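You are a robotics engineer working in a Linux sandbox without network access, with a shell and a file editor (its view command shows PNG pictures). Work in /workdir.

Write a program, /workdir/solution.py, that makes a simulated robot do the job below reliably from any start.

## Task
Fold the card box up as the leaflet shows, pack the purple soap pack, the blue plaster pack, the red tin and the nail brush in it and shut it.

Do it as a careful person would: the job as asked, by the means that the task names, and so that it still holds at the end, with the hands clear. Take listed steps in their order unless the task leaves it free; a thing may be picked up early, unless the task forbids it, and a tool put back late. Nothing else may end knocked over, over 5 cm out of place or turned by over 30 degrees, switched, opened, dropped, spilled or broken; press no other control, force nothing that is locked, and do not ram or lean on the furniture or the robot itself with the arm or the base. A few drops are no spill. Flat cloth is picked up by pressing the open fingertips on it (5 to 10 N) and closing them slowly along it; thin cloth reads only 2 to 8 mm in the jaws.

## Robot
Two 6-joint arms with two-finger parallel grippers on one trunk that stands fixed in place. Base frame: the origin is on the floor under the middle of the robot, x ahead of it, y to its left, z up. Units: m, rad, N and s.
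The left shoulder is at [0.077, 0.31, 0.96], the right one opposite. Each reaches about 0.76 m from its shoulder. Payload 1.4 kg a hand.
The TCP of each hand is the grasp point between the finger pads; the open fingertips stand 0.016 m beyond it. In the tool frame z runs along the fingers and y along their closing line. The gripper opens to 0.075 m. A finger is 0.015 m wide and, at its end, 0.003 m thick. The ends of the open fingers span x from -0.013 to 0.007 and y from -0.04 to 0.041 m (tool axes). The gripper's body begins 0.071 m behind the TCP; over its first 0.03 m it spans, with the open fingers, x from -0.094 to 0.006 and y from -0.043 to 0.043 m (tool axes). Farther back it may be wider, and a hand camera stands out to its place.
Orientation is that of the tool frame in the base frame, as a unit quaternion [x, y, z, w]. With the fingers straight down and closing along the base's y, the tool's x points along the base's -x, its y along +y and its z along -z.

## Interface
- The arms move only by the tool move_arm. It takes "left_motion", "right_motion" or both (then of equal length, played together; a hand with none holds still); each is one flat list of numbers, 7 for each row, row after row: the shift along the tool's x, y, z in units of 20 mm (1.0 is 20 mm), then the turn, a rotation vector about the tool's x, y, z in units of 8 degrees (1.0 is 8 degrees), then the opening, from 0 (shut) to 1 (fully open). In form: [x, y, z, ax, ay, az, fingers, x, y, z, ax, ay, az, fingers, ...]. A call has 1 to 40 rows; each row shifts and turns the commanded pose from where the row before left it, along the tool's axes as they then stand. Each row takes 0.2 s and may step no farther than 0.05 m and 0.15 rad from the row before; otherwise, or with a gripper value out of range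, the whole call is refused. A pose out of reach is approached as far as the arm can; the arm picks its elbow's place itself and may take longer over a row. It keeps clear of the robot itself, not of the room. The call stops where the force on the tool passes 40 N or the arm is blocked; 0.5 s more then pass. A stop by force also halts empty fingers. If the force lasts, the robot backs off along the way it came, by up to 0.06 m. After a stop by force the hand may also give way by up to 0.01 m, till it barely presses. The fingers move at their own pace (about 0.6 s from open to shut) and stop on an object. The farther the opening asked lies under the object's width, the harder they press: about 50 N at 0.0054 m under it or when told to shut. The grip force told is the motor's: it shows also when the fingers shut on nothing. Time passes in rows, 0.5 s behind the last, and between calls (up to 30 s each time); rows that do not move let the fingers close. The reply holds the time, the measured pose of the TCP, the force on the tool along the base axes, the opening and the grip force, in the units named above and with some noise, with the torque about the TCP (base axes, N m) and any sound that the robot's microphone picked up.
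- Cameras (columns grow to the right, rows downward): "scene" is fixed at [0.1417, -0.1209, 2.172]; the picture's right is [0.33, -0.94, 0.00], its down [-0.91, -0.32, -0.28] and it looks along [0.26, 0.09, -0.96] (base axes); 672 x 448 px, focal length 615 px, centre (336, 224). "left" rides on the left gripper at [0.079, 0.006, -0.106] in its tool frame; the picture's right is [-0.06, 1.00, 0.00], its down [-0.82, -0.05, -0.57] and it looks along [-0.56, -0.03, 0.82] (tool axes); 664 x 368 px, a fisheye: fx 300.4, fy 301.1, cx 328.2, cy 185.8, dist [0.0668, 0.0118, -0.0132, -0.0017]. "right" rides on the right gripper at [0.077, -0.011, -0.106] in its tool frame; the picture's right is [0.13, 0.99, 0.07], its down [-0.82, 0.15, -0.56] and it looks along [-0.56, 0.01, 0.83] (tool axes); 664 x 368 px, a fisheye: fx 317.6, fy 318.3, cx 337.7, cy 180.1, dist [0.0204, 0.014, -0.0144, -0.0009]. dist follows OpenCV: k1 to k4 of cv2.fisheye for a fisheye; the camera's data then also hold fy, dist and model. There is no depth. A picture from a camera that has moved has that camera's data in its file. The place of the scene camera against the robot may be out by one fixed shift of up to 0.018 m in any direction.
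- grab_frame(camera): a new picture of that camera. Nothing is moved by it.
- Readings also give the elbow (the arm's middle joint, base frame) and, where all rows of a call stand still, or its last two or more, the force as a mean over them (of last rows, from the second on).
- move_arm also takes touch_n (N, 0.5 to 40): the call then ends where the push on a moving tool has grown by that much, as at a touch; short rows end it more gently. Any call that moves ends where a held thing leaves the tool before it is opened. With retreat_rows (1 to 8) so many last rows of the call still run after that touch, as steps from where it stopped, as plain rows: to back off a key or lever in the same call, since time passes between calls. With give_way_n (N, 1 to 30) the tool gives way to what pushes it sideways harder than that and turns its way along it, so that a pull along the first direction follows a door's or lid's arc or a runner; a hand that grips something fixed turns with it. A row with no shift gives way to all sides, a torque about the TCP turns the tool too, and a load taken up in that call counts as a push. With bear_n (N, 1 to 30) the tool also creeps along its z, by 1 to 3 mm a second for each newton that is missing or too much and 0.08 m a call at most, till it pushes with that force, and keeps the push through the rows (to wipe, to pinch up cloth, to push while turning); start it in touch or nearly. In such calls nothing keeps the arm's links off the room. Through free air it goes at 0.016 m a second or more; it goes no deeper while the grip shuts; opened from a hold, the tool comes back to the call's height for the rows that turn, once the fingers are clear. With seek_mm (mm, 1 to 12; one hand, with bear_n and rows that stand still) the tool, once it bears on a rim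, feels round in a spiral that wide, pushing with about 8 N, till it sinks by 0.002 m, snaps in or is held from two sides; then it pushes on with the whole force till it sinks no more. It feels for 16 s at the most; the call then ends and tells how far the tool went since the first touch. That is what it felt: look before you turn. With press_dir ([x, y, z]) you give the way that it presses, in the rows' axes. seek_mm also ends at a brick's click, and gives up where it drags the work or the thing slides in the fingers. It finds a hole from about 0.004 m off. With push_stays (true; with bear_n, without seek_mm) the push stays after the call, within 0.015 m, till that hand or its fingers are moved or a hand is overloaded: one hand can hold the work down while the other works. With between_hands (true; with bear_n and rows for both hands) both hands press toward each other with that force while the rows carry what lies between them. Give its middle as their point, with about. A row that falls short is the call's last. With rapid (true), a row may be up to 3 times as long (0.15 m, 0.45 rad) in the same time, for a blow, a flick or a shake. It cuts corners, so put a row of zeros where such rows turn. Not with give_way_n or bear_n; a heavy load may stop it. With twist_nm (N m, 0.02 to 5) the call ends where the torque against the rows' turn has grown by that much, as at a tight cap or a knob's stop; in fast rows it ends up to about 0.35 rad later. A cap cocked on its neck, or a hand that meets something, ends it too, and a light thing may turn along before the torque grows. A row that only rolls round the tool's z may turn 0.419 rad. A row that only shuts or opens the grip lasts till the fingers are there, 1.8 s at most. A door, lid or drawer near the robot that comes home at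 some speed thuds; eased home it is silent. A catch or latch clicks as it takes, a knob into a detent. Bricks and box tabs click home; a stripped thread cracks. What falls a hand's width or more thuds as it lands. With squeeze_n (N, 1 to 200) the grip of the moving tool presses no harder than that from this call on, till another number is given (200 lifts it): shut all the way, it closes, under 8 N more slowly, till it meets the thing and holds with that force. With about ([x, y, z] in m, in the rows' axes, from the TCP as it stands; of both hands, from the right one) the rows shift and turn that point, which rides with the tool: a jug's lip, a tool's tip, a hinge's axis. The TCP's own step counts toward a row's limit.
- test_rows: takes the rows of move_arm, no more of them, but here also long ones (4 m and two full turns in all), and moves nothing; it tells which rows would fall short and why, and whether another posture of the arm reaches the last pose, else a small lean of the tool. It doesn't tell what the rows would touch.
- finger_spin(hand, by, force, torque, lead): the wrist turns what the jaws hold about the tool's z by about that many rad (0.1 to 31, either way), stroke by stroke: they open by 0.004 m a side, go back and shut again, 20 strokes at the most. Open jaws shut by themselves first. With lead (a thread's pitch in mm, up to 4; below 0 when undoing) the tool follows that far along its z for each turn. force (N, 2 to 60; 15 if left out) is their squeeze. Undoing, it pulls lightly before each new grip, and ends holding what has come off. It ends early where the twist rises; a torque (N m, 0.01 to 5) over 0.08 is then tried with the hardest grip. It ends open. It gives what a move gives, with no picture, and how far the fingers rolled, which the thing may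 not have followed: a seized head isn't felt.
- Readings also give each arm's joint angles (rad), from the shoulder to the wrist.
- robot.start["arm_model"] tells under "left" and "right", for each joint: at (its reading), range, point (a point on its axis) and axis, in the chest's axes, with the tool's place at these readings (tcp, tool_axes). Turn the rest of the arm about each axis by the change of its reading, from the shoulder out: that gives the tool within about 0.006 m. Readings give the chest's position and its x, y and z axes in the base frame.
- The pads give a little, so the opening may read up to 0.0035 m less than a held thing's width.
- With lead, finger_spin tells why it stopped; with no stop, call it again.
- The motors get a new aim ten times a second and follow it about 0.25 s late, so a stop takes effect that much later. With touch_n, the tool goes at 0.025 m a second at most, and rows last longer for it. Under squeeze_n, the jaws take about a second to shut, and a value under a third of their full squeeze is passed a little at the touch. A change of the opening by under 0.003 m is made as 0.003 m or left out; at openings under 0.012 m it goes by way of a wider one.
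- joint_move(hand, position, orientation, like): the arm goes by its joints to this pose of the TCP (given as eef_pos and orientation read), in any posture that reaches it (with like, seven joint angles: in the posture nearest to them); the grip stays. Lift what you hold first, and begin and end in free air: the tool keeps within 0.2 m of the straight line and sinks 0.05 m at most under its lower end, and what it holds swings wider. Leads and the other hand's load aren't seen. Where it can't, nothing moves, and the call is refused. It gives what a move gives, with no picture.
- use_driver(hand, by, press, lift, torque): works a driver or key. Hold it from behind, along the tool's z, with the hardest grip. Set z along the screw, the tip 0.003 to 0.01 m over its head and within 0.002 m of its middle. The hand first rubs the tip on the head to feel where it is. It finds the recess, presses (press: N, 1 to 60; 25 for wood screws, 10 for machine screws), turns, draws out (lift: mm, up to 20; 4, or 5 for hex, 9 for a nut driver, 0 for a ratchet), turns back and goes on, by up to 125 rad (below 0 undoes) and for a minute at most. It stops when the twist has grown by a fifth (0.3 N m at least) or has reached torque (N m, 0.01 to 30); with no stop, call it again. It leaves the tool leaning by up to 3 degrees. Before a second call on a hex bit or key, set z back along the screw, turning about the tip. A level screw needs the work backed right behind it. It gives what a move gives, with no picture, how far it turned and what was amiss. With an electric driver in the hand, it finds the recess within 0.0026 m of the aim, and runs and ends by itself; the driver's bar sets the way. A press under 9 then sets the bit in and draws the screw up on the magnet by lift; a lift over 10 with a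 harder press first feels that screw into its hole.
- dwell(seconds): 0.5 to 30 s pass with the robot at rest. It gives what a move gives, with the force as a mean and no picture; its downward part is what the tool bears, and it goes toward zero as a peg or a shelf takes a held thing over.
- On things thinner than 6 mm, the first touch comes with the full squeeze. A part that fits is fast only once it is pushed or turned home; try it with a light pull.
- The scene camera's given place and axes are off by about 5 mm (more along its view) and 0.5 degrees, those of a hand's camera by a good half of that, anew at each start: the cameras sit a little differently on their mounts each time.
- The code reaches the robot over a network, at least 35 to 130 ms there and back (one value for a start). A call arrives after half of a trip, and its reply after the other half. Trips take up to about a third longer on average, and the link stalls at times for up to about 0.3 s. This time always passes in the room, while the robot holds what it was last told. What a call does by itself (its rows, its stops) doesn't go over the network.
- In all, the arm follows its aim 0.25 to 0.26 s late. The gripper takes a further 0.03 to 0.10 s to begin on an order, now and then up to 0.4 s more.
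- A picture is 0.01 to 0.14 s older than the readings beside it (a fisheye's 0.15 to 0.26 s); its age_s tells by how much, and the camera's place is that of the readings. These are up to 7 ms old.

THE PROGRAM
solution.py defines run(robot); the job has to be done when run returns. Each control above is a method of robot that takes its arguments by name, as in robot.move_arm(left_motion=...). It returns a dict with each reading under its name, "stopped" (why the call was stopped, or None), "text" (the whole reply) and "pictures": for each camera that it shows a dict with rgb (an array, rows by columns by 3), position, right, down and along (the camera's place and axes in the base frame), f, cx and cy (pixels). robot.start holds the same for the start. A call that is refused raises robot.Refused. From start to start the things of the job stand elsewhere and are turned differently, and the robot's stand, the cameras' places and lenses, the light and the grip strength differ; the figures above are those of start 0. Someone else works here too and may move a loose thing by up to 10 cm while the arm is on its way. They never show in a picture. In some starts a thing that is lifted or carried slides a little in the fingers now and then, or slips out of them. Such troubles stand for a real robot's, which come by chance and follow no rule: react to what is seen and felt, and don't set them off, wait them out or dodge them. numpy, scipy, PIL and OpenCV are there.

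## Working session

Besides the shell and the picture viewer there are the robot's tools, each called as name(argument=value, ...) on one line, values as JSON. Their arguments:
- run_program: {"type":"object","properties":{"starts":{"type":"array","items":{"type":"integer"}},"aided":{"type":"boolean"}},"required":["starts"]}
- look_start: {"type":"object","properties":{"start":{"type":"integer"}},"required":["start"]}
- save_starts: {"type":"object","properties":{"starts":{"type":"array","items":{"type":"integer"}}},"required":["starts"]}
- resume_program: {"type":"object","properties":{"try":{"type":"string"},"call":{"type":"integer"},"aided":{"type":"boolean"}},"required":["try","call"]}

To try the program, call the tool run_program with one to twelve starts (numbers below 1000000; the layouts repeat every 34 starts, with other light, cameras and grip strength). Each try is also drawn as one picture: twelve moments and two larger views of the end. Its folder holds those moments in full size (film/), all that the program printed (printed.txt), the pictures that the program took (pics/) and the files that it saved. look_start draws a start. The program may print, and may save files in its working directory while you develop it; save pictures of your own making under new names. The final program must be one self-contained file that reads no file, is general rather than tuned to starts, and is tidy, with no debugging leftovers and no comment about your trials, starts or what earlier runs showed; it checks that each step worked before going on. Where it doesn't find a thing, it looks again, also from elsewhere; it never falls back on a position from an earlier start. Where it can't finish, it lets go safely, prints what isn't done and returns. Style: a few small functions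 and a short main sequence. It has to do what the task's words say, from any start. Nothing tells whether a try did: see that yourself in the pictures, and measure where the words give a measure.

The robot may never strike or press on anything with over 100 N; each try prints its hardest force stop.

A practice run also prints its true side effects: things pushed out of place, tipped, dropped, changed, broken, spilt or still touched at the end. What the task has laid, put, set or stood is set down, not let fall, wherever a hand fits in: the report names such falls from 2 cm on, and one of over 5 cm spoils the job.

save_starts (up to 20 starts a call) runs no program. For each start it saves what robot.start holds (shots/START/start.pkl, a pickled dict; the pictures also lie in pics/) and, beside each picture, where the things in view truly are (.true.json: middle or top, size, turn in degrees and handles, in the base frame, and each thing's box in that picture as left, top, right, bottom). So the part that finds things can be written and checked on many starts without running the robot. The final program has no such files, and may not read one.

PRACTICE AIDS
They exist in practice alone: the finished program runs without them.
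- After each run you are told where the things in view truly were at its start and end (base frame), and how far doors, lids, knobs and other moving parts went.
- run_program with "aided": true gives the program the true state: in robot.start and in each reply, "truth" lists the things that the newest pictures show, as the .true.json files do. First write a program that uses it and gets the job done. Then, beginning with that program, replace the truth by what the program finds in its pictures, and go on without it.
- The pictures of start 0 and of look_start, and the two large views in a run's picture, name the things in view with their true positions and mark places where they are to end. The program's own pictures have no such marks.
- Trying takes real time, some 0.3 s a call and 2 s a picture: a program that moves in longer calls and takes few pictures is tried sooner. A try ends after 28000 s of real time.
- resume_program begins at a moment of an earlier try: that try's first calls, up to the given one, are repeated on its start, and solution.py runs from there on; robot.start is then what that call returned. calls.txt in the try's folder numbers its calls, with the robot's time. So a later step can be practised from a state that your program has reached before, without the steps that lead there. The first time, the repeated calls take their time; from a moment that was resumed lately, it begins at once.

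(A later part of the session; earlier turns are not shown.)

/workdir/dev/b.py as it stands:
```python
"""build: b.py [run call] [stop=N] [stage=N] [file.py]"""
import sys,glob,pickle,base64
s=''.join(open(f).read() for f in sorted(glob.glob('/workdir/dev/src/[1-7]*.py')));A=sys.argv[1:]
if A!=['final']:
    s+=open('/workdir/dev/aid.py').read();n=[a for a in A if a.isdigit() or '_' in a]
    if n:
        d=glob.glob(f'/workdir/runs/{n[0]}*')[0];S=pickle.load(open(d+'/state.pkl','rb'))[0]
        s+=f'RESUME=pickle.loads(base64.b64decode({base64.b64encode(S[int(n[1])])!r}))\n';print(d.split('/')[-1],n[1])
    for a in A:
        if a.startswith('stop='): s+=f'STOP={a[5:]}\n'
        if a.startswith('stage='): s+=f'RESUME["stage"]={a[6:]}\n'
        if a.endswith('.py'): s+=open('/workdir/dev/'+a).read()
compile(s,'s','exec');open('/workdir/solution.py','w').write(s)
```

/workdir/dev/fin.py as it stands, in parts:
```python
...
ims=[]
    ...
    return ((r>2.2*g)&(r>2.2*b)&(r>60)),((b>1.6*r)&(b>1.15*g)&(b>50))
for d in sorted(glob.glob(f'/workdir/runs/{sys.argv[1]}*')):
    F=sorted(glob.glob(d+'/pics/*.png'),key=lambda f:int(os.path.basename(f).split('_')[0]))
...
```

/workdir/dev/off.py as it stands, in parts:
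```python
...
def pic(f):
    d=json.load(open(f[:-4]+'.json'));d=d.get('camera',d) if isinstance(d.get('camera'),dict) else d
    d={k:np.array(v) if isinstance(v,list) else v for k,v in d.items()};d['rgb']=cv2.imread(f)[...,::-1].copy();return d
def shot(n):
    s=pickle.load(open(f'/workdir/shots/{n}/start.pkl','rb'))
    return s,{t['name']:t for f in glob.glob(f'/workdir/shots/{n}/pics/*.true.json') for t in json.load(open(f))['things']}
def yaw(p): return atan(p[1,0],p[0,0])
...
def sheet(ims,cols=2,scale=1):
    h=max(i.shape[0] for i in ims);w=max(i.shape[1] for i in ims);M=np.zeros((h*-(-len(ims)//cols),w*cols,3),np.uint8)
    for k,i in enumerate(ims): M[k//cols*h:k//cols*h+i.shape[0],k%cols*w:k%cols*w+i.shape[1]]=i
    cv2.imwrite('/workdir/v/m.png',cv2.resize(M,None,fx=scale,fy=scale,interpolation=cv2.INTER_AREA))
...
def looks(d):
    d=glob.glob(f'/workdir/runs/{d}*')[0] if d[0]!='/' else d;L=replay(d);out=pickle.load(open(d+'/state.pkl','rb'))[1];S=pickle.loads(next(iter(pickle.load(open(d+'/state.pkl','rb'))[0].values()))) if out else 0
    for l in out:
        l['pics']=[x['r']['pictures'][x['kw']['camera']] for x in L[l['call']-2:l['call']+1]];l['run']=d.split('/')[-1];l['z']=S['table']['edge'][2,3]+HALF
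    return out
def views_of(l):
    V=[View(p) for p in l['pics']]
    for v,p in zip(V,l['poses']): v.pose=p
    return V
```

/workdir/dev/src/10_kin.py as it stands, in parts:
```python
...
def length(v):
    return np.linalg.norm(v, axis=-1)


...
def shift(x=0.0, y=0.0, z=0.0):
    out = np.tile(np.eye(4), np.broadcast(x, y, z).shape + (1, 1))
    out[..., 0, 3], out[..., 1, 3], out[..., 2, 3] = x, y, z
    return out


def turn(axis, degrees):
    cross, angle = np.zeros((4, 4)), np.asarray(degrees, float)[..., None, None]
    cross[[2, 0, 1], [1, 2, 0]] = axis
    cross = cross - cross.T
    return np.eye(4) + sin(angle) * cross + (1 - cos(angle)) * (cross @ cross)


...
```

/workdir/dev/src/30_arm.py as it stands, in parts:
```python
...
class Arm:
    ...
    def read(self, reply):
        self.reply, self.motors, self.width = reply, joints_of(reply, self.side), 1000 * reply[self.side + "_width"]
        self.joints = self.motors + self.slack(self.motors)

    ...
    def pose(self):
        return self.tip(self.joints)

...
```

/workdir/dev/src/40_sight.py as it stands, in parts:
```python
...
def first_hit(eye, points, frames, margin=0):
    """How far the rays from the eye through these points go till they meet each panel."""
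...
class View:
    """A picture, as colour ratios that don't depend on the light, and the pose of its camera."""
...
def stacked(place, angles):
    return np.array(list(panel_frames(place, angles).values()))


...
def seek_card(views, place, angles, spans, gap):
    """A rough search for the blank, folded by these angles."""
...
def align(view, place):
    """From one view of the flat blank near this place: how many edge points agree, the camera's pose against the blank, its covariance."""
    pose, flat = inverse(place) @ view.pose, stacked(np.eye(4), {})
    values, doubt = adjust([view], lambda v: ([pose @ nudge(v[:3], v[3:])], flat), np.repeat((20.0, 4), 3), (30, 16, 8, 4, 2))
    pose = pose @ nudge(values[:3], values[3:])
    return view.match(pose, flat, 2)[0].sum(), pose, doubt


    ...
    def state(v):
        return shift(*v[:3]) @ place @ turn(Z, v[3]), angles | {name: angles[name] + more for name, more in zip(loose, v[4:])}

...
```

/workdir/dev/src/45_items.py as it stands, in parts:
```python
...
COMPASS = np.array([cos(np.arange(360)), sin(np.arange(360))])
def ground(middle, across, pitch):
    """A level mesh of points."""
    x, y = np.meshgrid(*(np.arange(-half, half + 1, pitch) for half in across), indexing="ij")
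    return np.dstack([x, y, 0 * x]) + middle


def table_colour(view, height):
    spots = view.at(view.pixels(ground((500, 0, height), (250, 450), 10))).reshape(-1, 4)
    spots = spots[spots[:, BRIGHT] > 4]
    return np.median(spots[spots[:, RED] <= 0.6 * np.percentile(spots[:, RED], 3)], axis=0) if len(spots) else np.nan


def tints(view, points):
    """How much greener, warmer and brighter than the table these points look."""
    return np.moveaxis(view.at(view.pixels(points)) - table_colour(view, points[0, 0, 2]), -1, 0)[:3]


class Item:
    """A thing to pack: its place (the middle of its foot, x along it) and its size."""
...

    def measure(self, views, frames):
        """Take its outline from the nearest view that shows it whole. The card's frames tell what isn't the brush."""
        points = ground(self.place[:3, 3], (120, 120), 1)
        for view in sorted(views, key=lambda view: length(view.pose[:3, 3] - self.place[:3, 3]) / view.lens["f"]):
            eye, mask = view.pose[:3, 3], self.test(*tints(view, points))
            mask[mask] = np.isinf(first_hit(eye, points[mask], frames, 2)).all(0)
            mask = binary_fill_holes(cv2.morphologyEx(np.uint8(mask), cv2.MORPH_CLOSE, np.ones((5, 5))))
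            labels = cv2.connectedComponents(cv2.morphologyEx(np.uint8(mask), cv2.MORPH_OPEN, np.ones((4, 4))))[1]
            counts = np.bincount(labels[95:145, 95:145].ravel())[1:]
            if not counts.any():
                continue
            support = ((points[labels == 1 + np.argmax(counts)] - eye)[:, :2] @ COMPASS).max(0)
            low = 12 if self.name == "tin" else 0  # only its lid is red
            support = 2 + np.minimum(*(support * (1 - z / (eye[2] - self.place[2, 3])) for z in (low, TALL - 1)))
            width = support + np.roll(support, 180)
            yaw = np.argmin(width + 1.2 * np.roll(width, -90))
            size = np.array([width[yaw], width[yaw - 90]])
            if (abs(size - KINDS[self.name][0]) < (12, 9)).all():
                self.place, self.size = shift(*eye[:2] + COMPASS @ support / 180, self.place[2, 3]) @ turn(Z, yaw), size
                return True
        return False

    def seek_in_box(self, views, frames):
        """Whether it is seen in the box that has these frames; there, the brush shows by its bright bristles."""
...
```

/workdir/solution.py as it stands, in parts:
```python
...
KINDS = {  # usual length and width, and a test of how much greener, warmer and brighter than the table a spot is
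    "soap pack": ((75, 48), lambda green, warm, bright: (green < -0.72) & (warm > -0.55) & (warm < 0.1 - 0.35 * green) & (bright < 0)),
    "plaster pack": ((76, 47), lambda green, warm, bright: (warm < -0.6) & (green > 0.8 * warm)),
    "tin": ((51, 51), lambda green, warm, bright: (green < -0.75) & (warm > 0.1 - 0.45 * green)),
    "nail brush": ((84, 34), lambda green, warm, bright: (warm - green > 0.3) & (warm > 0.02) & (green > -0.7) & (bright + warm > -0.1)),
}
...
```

```bash
cd /workdir/dev; cat > /tmp/ed.py <<'E'
import sys;sys.path.insert(0,'/workdir/dev'); from rep import rep
rep('79','range(7)','range(10)')
E
./py /tmp/ed.py; cat > /tmp/ib1.py <<'E'
exec(open('/workdir/dev/off.py').read())
import warnings;warnings.simplefilter('error')
for d in sorted(glob.glob('/workdir/runs/09[89]_*'))[::2]:
    SN=pickle.loads(open(d+'/state.pkl','rb').read())[0]
    st={k:pickle.loads(v)['stage'] for k,v in SN.items()}
    if not st or max(st.values())<25: continue
    o=[]
    for l in looks(d):
        s=max([v for k,v in st.items() if k<l['no']],default=0)
        if s<20: continue
        V=views_of(l);o.append(f'{s}:'+''.join(n[0] for n in KINDS if Item(n).seek_in_box(V,stacked(l['p1'],l['a1']))))
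    print(d[-12:],*o)
E
./py /tmp/ib1.py 2>&1 | grep -vi -E "resource|tracemalloc|Exception ignored|^Traceback|^  " | cut -c1-200; ./py b.py final
```

```text
098_start121 20: 20: 20: 20: 20: 20: 20: 20: 21: 21: 21: 21: 22:s 23:sp 24:spt 25:sptn 25:sptn 25: 25:
098_start123 20: 20: 20: 20: 21: 21: 21: 21: 21: 22:s 22:s 22:s 22:s 22:s 22:s 22:s 23:sp 24:spt 25:sptn 25:sptn 25: 25:
098_start127 20: 20: 20: 20: 20: 20: 20: 20: 21: 21: 21: 22:s 23:sp 24:spt 25:sptn 25:sptn 25: 25:
099_start132 20: 20: 20: 20: 20: 20: 20: 20: 21: 21: 21: 22:s 23:sp 24:spt 25:sptn 25:sptn 25: 25:
099_start134 20: 20: 20: 20: 20: 20: 20: 20: 21: 21: 21: 22:s 23:sp 24:sptn 25:sptn 25:sptn 25: 25:
```

run_program(starts=[239,240,241,243,244,245])

```text
start 239: the program ran to its end; ended at 2142 s after 945 calls; force stops 0; side effects: none; picture: runs/104_start239/film.png
truly, at the start (base frame, m): card box middle [0.466, -0.126, 0.743], turned 11.0 degrees; purple soap pack middle [0.633, 0.099, 0.752], turned 18.0 degrees; card box inside top [0.466, -0.124, 0.744], turned 11.0 degrees; blue plaster pack middle [0.376, -0.557, 0.751], turned -114.0 degrees; red tin middle [0.706, 0.274, 0.751], turned -13.0 degrees; nail brush middle [0.372, -0.458, 0.752], turned -156.0 degrees; card box left front ear middle [0.368, -0.255, 0.743], turned to -0.0 degrees (shut 90.0, open 0.0); card box left lid wing middle [0.315, 0.061, 0.743], turned to 0.0 degrees (shut 90.0, open 0.0); card box left back ear middle [0.326, -0.045, 0.743], turned to 0.0 degrees (shut 90.0, open 0.0); card box left side middle [0.347, -0.15, 0.743], turned to 0.0 degrees (shut 90.0, open 0.0); card box lid middle [0.425, 0.079, 0.743], turned to -0.0 degrees (shut 90.0, open 0.0); card box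 wall top middle [0.493, -0.259, 0.743], turned to -0.0 degrees (shut 90.0, open 0.0); card box inner wall middle [0.499, -0.287, 0.743], turned to -0.0 degrees (shut 90.0, open 0.0); card box back wall middle [0.445, -0.021, 0.743], turned to -0.0 degrees (shut 90.0, open 0.0); card box front wall middle [0.487, -0.231, 0.743], turned to -0.0 degrees (shut 90.0, open 0.0); card box lid flap middle [0.406, 0.175, 0.743], turned to 0.0 degrees (shut 90.0, open 0.0)
truly, at the end (base frame, m): card box wall top middle [0.431, -0.142, 0.794], turned to 80.9 degrees (shut 90.0, open 0.0); card box front wall middle [0.43, -0.146, 0.768], turned to 89.5 degrees (shut 90.0, open 0.0); card box inner wall middle [0.431, -0.139, 0.77], turned to 98.2 degrees (shut 90.0, open 0.0); card box lid flap middle [0.432, -0.134, 0.766], turned to 85.1 degrees (shut 90.0, open 0.0)
truly, parts that move: card box left front ear turns from 90 (shut) to 0 (open) degrees: -0 at the start, -14 to 141.5 on the way, 89.6 at the end; card box left lid wing turns from 90 (shut) to 0 (open) degrees: 0 at the start, 0 to 172 on the way, 102.9 at the end; card box left back ear turns from 90 (shut) to 0 (open) degrees: 0 at the start, -14.2 to 154.2 on the way, 89.5 at the end; card box left side turns from 90 (shut) to 0 (open) degrees: 0 at the start, 0 to 142.8 on the way, 90.1 at the end; card box lid turns from 90 (shut) to 0 (open) degrees: -0 at the start, -3 to 94.7 on the way, 94.7 at the end; card box wall top turns from 90 (shut) to 0 (open) degrees: -0 at the start, -0 to 96.3 on the way, 80.9 at the end; card box inner wall turns from 90 (shut) to 0 (open) degrees: -0 at the start, -0 to 108.8 on the way, 98.2 at the end; card box back wall turns from 90 (shut) to 0 (open) degrees: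 -0 at the start, -1.7 to 90.5 on the way, 87.7 at the end
pack the plaster pack: the plaster pack isn't where it was
pack the plaster pack: the plaster pack isn't where it was

start 240: the program ran to its end; ended at 1844 s after 771 calls; force stops 0; side effects: none; picture: runs/104_start240/film.png
truly, at the start (base frame, m): card box middle [0.353, -0.051, 0.744], turned -2.0 degrees; purple soap pack middle [0.386, 0.379, 0.753], turned 88.0 degrees; card box inside top [0.353, -0.049, 0.745], turned -2.0 degrees; blue plaster pack middle [0.477, -0.371, 0.752], turned -101.0 degrees; red tin middle [0.262, -0.422, 0.752], turned -72.0 degrees; nail brush middle [0.521, 0.413, 0.753], turned -154.0 degrees; card box front wall middle [0.348, -0.158, 0.744], turned to -0.0 degrees (shut 90.0, open 0.0); card box wall top middle [0.347, -0.187, 0.744], turned to -0.0 degrees (shut 90.0, open 0.0); card box inner wall middle [0.345, -0.215, 0.744], turned to -0.0 degrees (shut 90.0, open 0.0); card box right front ear middle [0.47, -0.164, 0.744], turned to -0.0 degrees (shut 90.0, open 0.0); card box lid middle [0.362, 0.158, 0.744], turned to 0.0 degrees (shut 90.0, open 0.0); card box back wall middle [0.357, 0.056, 0.744], turned to -0.0 degrees (shut 90.0, open 0.0); card box left front ear middle [0.226, -0.153, 0.744], turned to -0.0 degrees (shut 90.0, open 0.0); card box left lid wing middle [0.25, 0.166, 0.744], turned to 0.0 degrees (shut 90.0, open 0.0); card box left back ear middle [0.235, 0.061, 0.744], turned to 0.0 degrees (shut 90.0, open 0.0); card box right side middle [0.475, -0.056, 0.744], turned to 0.0 degrees (shut 90.0, open 0.0)
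truly, at the end (base frame, m): card box middle [0.389, -0.059, 0.744], turned -6.0 degrees; card box inside top [0.389, -0.058, 0.745], turned -6.0 degrees; card box wall top middle [0.38, -0.137, 0.795], turned to 80.6 degrees (shut 90.0, open 0.0); card box front wall middle [0.379, -0.141, 0.769], turned to 89.5 degrees (shut 90.0, open 0.0); card box inner wall middle [0.38, -0.134, 0.771], turned to 98.5 degrees (shut 90.0, open 0.0)
truly, parts that move: card box front wall turns from 90 (shut) to 0 (open) degrees: -0 at the start, -0 to 90 on the way, 89.5 at the end; card box wall top turns from 90 (shut) to 0 (open) degrees: -0 at the start, -0 to 100 on the way, 80.6 at the end; card box inner wall turns from 90 (shut) to 0 (open) degrees: -0 at the start, -0 to 109.8 on the way, 98.5 at the end; card box right front ear turns from 90 (shut) to 0 (open) degrees: -0 at the start, -6.9 to 140.9 on the way, 89.6 at the end; card box lid turns from 90 (shut) to 0 (open) degrees: 0 at the start, -1.9 to 94.7 on the way, 94.7 at the end; card box back wall turns from 90 (shut) to 0 (open) degrees: -0 at the start, -1.7 to 90.5 on the way, 87.7 at the end; card box left front ear turns from 90 (shut) to 0 (open) degrees: -0 at the start, -27.9 to 144.2 on the way, 89.6 at the end; card box left lid wing turns from 90 (shut) to 0 (open) degrees: 0 at the start, 0 to 172 on the way, 103 at the end

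start 241: the program ran to its end; ended at 2059 s after 925 calls; force stops 0; side effects: none; picture: runs/104_start241/film.png
truly, at the start (base frame, m): card box middle [0.517, -0.183, 0.748], turned 19.0 degrees; purple soap pack middle [0.429, -0.479, 0.757], turned 138.0 degrees; card box inside top [0.516, -0.181, 0.749], turned 19.0 degrees; blue plaster pack middle [0.651, 0.197, 0.757], turned 67.0 degrees; red tin middle [0.579, -0.468, 0.757], turned 16.0 degrees; nail brush middle [0.408, 0.197, 0.757], turned -131.0 degrees; card box left lid wing middle [0.342, -0.019, 0.748], turned to 0.0 degrees (shut 90.0, open 0.0); card box left front ear middle [0.436, -0.324, 0.748], turned to -0.0 degrees (shut 90.0, open 0.0); card box left side middle [0.401, -0.223, 0.748], turned to 0.0 degrees (shut 90.0, open 0.0); card box left back ear middle [0.366, -0.122, 0.748], turned to 0.0 degrees (shut 90.0, open 0.0); card box lid flap middle [0.417, 0.107, 0.748], turned to 0.0 degrees (shut 90.0, open 0.0); card box lid middle [0.448, 0.015, 0.748], turned to 0.0 degrees (shut 90.0, open 0.0); card box front wall middle [0.552, -0.284, 0.748], turned to -0.0 degrees (shut 90.0, open 0.0); card box wall top middle [0.561, -0.312, 0.748], turned to -0.0 degrees (shut 90.0, open 0.0); card box inner wall middle [0.57, -0.339, 0.748], turned to -0.0 degrees (shut 90.0, open 0.0); card box back wall middle [0.482, -0.082, 0.748], turned to -0.0 degrees (shut 90.0, open 0.0)
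truly, at the end (base frame, m): card box inside top [0.449, -0.058, 0.749], turned -7.0 degrees; card box wall top middle [0.44, -0.138, 0.799], turned to 79.8 degrees (shut 90.0, open 0.0); card box front wall middle [0.439, -0.141, 0.773], turned to 89.5 degrees (shut 90.0, open 0.0); card box inner wall middle [0.44, -0.134, 0.775], turned to 99.3 degrees (shut 90.0, open 0.0); card box lid flap middle [0.441, -0.129, 0.771], turned to 85.1 degrees (shut 90.0, open 0.0)
truly, parts that move: card box left lid wing turns from 90 (shut) to 0 (open) degrees: 0 at the start, 0 to 172 on the way, 103.2 at the end; card box left front ear turns from 90 (shut) to 0 (open) degrees: -0 at the start, -29.9 to 143.6 on the way, 89.6 at the end; card box left side turns from 90 (shut) to 0 (open) degrees: 0 at the start, 0 to 147.2 on the way, 91.2 at the end; card box left back ear turns from 90 (shut) to 0 (open) degrees: 0 at the start, -29.9 to 152.4 on the way, 89.5 at the end; card box lid flap turns from 90 (shut) to 0 (open) degrees: 0 at the start, 0 to 105.4 on the way, 85.1 at the end; card box lid turns from 90 (shut) to 0 (open) degrees: 0 at the start, -2.6 to 94.7 on the way, 94.7 at the end; card box front wall turns from 90 (shut) to 0 (open) degrees: -0 at the start, -0 to 89.9 on the way, 89.5 at the end; card box wall top turns from 90 (shut) to 0 (open) degrees: -0 at the start, -0 to 91.9 on the way, 79.8 at the end
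fold ('side', 1): the nail brush is not in the hand
pack the soap pack: the plaster pack is not in the hand
pack the soap pack: the soap pack is not in the hand

start 243: the program ran to its end; ended at 1846 s after 825 calls; force stops 0; side effects: none; picture: runs/104_start243/film.png
truly, at the start (base frame, m): card box middle [0.464, 0.107, 0.75], turned 160.0 degrees; purple soap pack middle [0.395, -0.317, 0.76], turned -148.0 degrees; card box inside top [0.463, 0.106, 0.751], turned 160.0 degrees; blue plaster pack middle [0.342, 0.362, 0.759], turned -127.0 degrees; red tin middle [0.346, 0.526, 0.759], turned 152.0 degrees; nail brush middle [0.583, -0.413, 0.759], turned -1.0 degrees; card box right lid wing middle [0.287, -0.055, 0.75], turned to 0.0 degrees (shut 90.0, open 0.0); card box right side middle [0.349, 0.149, 0.75], turned to 0.0 degrees (shut 90.0, open 0.0); card box right front ear middle [0.385, 0.25, 0.75], turned to -0.0 degrees (shut 90.0, open 0.0); card box lid middle [0.393, -0.09, 0.75], turned to 0.0 degrees (shut 90.0, open 0.0); card box lid flap middle [0.36, -0.181, 0.75], turned to 0.0 degrees (shut 90.0, open 0.0); card box right back ear middle [0.313, 0.048, 0.75], turned to 0.0 degrees (shut 90.0, open 0.0); card box back wall middle [0.427, 0.006, 0.75], turned to -0.0 degrees (shut 90.0, open 0.0); card box front wall middle [0.5, 0.208, 0.75], turned to -0.0 degrees (shut 90.0, open 0.0); card box wall top middle [0.51, 0.235, 0.75], turned to -0.0 degrees (shut 90.0, open 0.0); card box left lid wing middle [0.497, -0.13, 0.75], turned to 0.0 degrees (shut 90.0, open 0.0)
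truly, at the end (base frame, m): card box inside top [0.417, 0.027, 0.751], turned 172.0 degrees; card box wall top middle [0.429, 0.107, 0.802], turned to 80.0 degrees (shut 90.0, open 0.0); card box front wall middle [0.429, 0.11, 0.776], turned to 89.5 degrees (shut 90.0, open 0.0); card box inner wall middle [0.428, 0.103, 0.777], turned to 99.1 degrees (shut 90.0, open 0.0)
truly, parts that move: card box right lid wing turns from 90 (shut) to 0 (open) degrees: 0 at the start, 0 to 172 on the way, 102.1 at the end; card box right side turns from 90 (shut) to 0 (open) degrees: 0 at the start, 0 to 146.7 on the way, 91.5 at the end; card box right front ear turns from 90 (shut) to 0 (open) degrees: -0 at the start, -27.9 to 146.5 on the way, 89.6 at the end; card box lid turns from 90 (shut) to 0 (open) degrees: 0 at the start, -1.4 to 94.7 on the way, 94.7 at the end; card box lid flap turns from 90 (shut) to 0 (open) degrees: 0 at the start, 0 to 100.7 on the way, 85 at the end; card box right back ear turns from 90 (shut) to 0 (open) degrees: 0 at the start, -27.9 to 154.4 on the way, 90.1 at the end; card box back wall turns from 90 (shut) to 0 (open) degrees: -0 at the start, -1.8 to 90.5 on the way, 87.7 at the end; card box front wall turns from 90 (shut) to 0 (open) degrees: -0 at the start, -0 to 89.9 on the way, 89.5 at the end

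start 244: the program ran to its end; ended at 1853 s after 818 calls; force stops 0; side effects: none; picture: runs/104_start244/film.png
truly, at the start (base frame, m): card box middle [0.492, -0.163, 0.746], turned -1.0 degrees; purple soap pack middle [0.463, -0.412, 0.756], turned 9.0 degrees; card box inside top [0.492, -0.161, 0.748], turned -1.0 degrees; blue plaster pack middle [0.456, 0.275, 0.755], turned -30.0 degrees; red tin middle [0.627, 0.299, 0.755], turned -129.0 degrees; nail brush middle [0.592, -0.463, 0.756], turned 90.0 degrees; card box left side middle [0.37, -0.162, 0.746], turned to 0.0 degrees (shut 90.0, open 0.0); card box left front ear middle [0.369, -0.269, 0.746], turned to -0.0 degrees (shut 90.0, open 0.0); card box left back ear middle [0.371, -0.055, 0.746], turned to 0.0 degrees (shut 90.0, open 0.0); card box front wall middle [0.491, -0.27, 0.746], turned to -0.0 degrees (shut 90.0, open 0.0); card box wall top middle [0.491, -0.299, 0.746], turned to -0.0 degrees (shut 90.0, open 0.0); card box inner wall middle [0.49, -0.328, 0.746], turned to -0.0 degrees (shut 90.0, open 0.0); card box back wall middle [0.493, -0.056, 0.746], turned to -0.0 degrees (shut 90.0, open 0.0); card box left lid wing middle [0.382, 0.05, 0.746], turned to 0.0 degrees (shut 90.0, open 0.0); card box right side middle [0.614, -0.164, 0.746], turned to 0.0 degrees (shut 90.0, open 0.0); card box right front ear middle [0.613, -0.272, 0.746], turned to -0.0 degrees (shut 90.0, open 0.0)
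truly, at the end (base frame, m): card box inside top [0.423, -0.059, 0.748], turned 0.0 degrees; card box wall top middle [0.423, -0.139, 0.798], turned to 81.0 degrees (shut 90.0, open 0.0); card box front wall middle [0.423, -0.143, 0.772], turned to 89.5 degrees (shut 90.0, open 0.0); card box inner wall middle [0.423, -0.135, 0.773], turned to 98.1 degrees (shut 90.0, open 0.0)
truly, parts that move: card box left side turns from 90 (shut) to 0 (open) degrees: 0 at the start, 0 to 148 on the way, 90.7 at the end; card box left front ear turns from 90 (shut) to 0 (open) degrees: -0 at the start, -33.4 to 149.2 on the way, 89.6 at the end; card box left back ear turns from 90 (shut) to 0 (open) degrees: 0 at the start, -33.4 to 152.1 on the way, 90.1 at the end; card box front wall turns from 90 (shut) to 0 (open) degrees: -0 at the start, -0 to 89.9 on the way, 89.5 at the end; card box wall top turns from 90 (shut) to 0 (open) degrees: -0 at the start, -0 to 99.4 on the way, 81 at the end; card box inner wall turns from 90 (shut) to 0 (open) degrees: -0 at the start, -2.4 to 109.2 on the way, 98.1 at the end; card box back wall turns from 90 (shut) to 0 (open) degrees: -0 at the start, -1.7 to 90.5 on the way, 87.8 at the end; card box left lid wing turns from 90 (shut) to 0 (open) degrees: 0 at the start, 0 to 172 on the way, 103.4 at the end
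pack the soap pack: the box has moved

start 245: the program ran to its end; ended at 2197 s after 951 calls; force stops 0; side effects: none; picture: runs/104_start245/film.png
truly, at the start (base frame, m): card box middle [0.488, -0.238, 0.747], turned 12.0 degrees; purple soap pack middle [0.506, 0.19, 0.756], turned 163.0 degrees; card box inside top [0.487, -0.237, 0.748], turned 12.0 degrees; blue plaster pack middle [0.428, -0.565, 0.756], turned 23.0 degrees; red tin middle [0.623, 0.239, 0.755], turned -121.0 degrees; nail brush middle [0.425, -0.491, 0.757], turned 32.0 degrees; card box left side middle [0.368, -0.264, 0.747], turned to 0.0 degrees (shut 90.0, open 0.0); card box left back ear middle [0.346, -0.159, 0.747], turned to 0.0 degrees (shut 90.0, open 0.0); card box left front ear middle [0.39, -0.369, 0.747], turned to -0.0 degrees (shut 90.0, open 0.0); card box left lid wing middle [0.335, -0.053, 0.747], turned to 0.0 degrees (shut 90.0, open 0.0); card box back wall middle [0.466, -0.133, 0.747], turned to -0.0 degrees (shut 90.0, open 0.0); card box front wall middle [0.51, -0.343, 0.747], turned to -0.0 degrees (shut 90.0, open 0.0); card box wall top middle [0.516, -0.372, 0.747], turned to -0.0 degrees (shut 90.0, open 0.0); card box inner wall middle [0.521, -0.399, 0.747], turned to -0.0 degrees (shut 90.0, open 0.0); card box lid middle [0.445, -0.034, 0.747], turned to 0.0 degrees (shut 90.0, open 0.0); card box right side middle [0.607, -0.213, 0.747], turned to 0.0 degrees (shut 90.0, open 0.0)
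truly, at the end (base frame, m): card box inside top [0.44, -0.057, 0.748], turned 10.0 degrees; card box wall top middle [0.454, -0.136, 0.799], turned to 80.5 degrees (shut 90.0, open 0.0); card box front wall middle [0.454, -0.139, 0.773], turned to 89.5 degrees (shut 90.0, open 0.0); card box inner wall middle [0.453, -0.132, 0.774], turned to 98.6 degrees (shut 90.0, open 0.0)
truly, parts that move: card box left side turns from 90 (shut) to 0 (open) degrees: 0 at the start, 0 to 146.8 on the way, 90.1 at the end; card box left back ear turns from 90 (shut) to 0 (open) degrees: 0 at the start, -27.9 to 152.1 on the way, 89.5 at the end; card box left front ear turns from 90 (shut) to 0 (open) degrees: -0 at the start, -27.9 to 147.3 on the way, 89.6 at the end; card box left lid wing turns from 90 (shut) to 0 (open) degrees: 0 at the start, 0 to 172 on the way, 103.1 at the end; card box back wall turns from 90 (shut) to 0 (open) degrees: -0 at the start, -1.7 to 90.5 on the way, 87.7 at the end; card box front wall turns from 90 (shut) to 0 (open) degrees: -0 at the start, -0 to 89.9 on the way, 89.5 at the end; card box wall top turns from 90 (shut) to 0 (open) degrees: -0 at the start, -0 to 97.3 on the way, 80.5 at the end; card box inner wall turns from 90 (shut) to 0 (open) degrees: -0 at the start, -0.1 to 109 on the way, 98.6 at the end
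fold ('ear', 1, 1): the tin is not in the hand
pack the soap pack: the soap pack is not in the hand
pack the plaster pack: the plaster pack is not in the hand
```

```bash
cd /workdir/dev; ./py fin.py 104; cp ../v/m.png ../v/m2.png; cat > close.py <<'E'
"""close.py RUN kind: hand pictures in which this kind of item is large, with its mask"""
exec(open('/workdir/dev/off.py').read())
d=glob.glob(f'/workdir/runs/{sys.argv[1]}*')[0];nm=[k for k in KINDS if k.startswith(sys.argv[2])][0]
F=sorted(glob.glob(d+'/pics/*t.png'),key=lambda f:int(os.path.basename(f).split('_')[0]));ims=[]
for f in F:
    v=View(pic(f));tc=table_colour(v,742)
    if np.isnan(tc).any(): continue
    m=KINDS[nm][1](*np.moveaxis(v.layers-tc,-1,0)[:3])
    if m.sum()>1500:
        im=cv2.imread(f);im[m]=(0,255,255);cv2.putText(im,os.path.basename(f)[:-4],(5,360),0,1,(255,255,255),2);ims.append(im)
sheet(ims[:12],4,0.5)
E
./py close.py 104_start239 plas
```

```text
(no output)
```

View /workdir/v/m2.png

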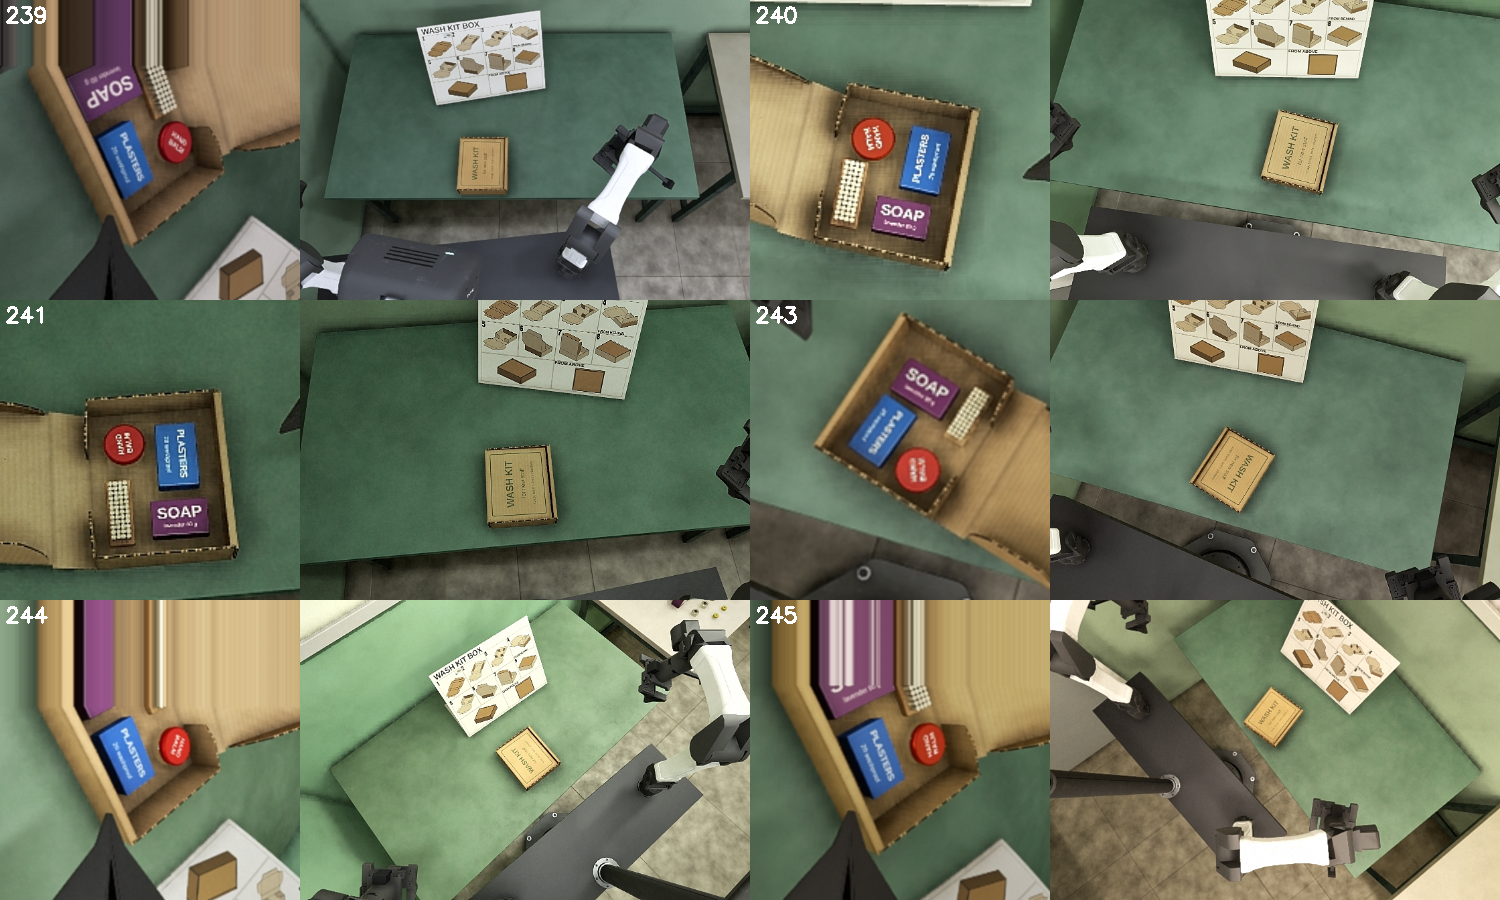

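View /workdir/v/m.png

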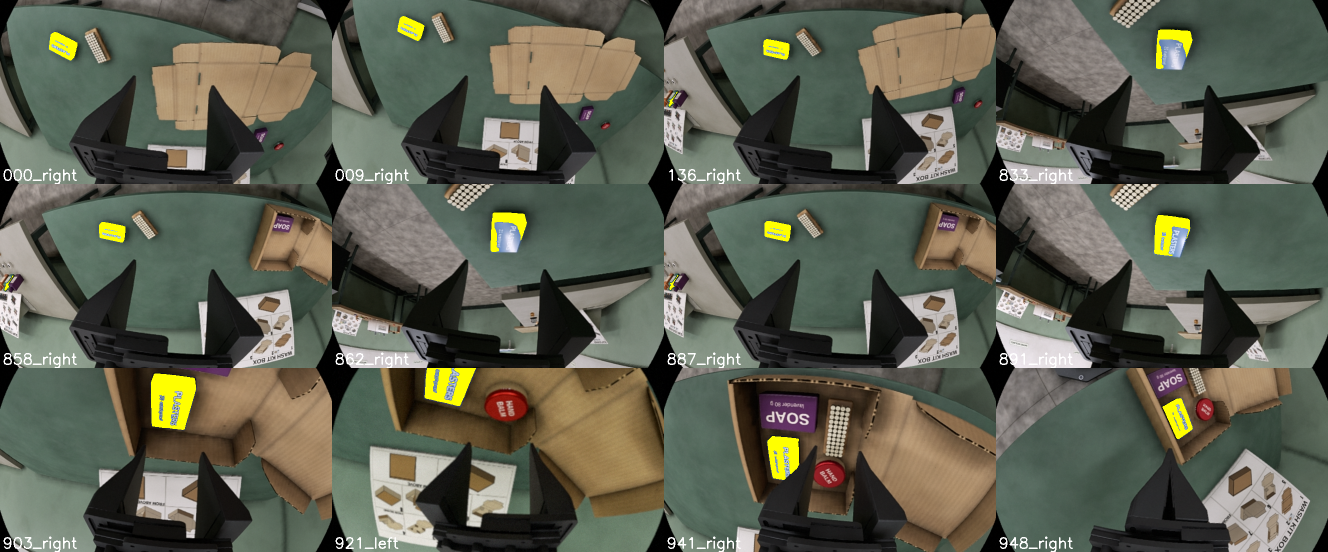

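```bash
cd /workdir/dev; cat > /tmp/ed.py <<'E'
import sys;sys.path.insert(0,'/workdir/dev'); from rep import rep
s=open('/workdir/dev/src/45_items.py').read()
old=s[s.index('    def measure'):s.index('            low = 12')]
rep('45',old,'''    def patch(self, view, frames, glare):
        """The points of the table that it covers in this view; with glare, pale parts count too. The card's frames tell what isn't the item."""
        points = ground(self.place[:3, 3], (120, 120), 1)
        green, warm, bright = tints(view, points)
        own = self.test(green, warm, bright)
        mask = own | glare & (np.hypot(green, warm) > 0.33) & (bright > -0.5)
        mask[mask] = np.isinf(first_hit(view.pose[:3, 3], points[mask], frames, 2)).all(0)
        mask = binary_fill_holes(cv2.morphologyEx(np.uint8(mask), cv2.MORPH_CLOSE, np.ones((5, 5))))
        labels = cv2.connectedComponents(cv2.morphologyEx(np.uint8(mask), cv2.MORPH_OPEN, np.ones((4, 4))))[1]
        counts = np.bincount((labels * own)[95:145, 95:145].ravel())[1:]
        return points[labels == 1 + np.argmax(counts)] if counts.any() else []

    def measure(self, views, frames):
        """Take its outline from the nearest view that shows it whole."""
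        views = sorted(views, key=lambda view: length(view.pose[:3, 3] - self.place[:3, 3]) / view.lens["f"])
        for glare, view in product((False, True), views):
            eye, patch = view.pose[:3, 3], self.patch(view, frames, glare)
            if not len(patch):
                continue
            support = ((patch - eye)[:, :2] @ COMPASS).max(0)
''')
E
./py /tmp/ed.py; cat > /tmp/t.py <<'E'
exec(open('/workdir/dev/off.py').read())
for k in (833,862,891,858):
    v=View(pic(f'/workdir/runs/104_start239/pics/{k}_right.png'));it=Item('plaster pack');it.place=shift(376,-557,741);print(k,it.measure([v],stacked(shift(0,2000,0),{})),it.size,it.place[:3,3],yaw(it.place))
for k in (770,799,828,857,886):
    v=View(pic(f'/workdir/runs/100_start226/pics/{k}_right.png'));it=Item('tin');it.place=shift(344,-404,739);print(k,it.measure([v],stacked(shift(0,2000,0),{})),it.size,it.place[:3,3])
NM={'purple soap pack':'soap pack','blue plaster pack':'plaster pack','red tin':'tin','nail brush':'nail brush'};R={k:[] for k in KINDS}
for d in sorted(glob.glob('/workdir/shots/*')):
    n=int(d.split('/')[-1]);s,T=shot(n);c=T['card box'];pl=shift(*1000*np.array(c['centre']))@turn(Z,c['yaw']);fr=stacked(pl,{})
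    for cam,p in s['pictures'].items():
        v=View(p);k,po,_=align(v,seek_card([v],pl,{},(60,60,12),20))
        if k>40: v.pose=pl@po
        for t in json.load(open(f'{d}/pics/000_{cam}.true.json'))['things']:
            if t['name'] not in NM or 'box' not in t: continue
            it=Item(NM[t['name']]);P=shift(*1000*np.array(t['centre'][:2]),1000*t['foot_top_z'][0]);it.place=P;ok=it.measure([v],fr)
            R[it.name].append((ok,length((it.place-P)[:2,3])))
for k,r in R.items(): r=np.array(r);print(k,len(r),r[:,0].sum(),np.percentile(r[r[:,0]>0,1],(50,90,99,100)))
E
./py /tmp/t.py
```

```text
833 True [74.1 49.1] [ 376.8 -551.5  741. ] 65.0
862 True [72.6 47.9] [ 374.7 -545.7  741. ] 65.0
891 True [74.1 48.6] [ 375.  -550.3  741. ] 66.0
858 True [76.4 47.1] [ 356.3 -559.2  741. ] 65.0
770 True [54.7 52.4] [ 342.5 -403.3  739. ]
799 True [54.3 52.3] [ 343.  -402.4  739. ]
828 True [53.8 52.9] [ 343.7 -402.2  739. ]
857 True [53.8 52.5] [ 342.7 -402.9  739. ]
886 True [53.9 52. ] [ 343.4 -402.1  739. ]
soap pack 261 205.0 [ 3.   6.6 13.9 24.2]
plaster pack 262 215.0 [ 3.1  5.3 12.1 14.3]
tin 250 213.0 [3.6 5.9 7.5 8. ]
nail brush 255 190.0 [ 3.9  6.1  8.5 28.8]
```

```bash
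cd /workdir/dev; ./py b.py final; cp -r src old/src8; df -h /workdir | tail -1
```

```text
/dev/vda        252G  8.3G   73G  11% /
```

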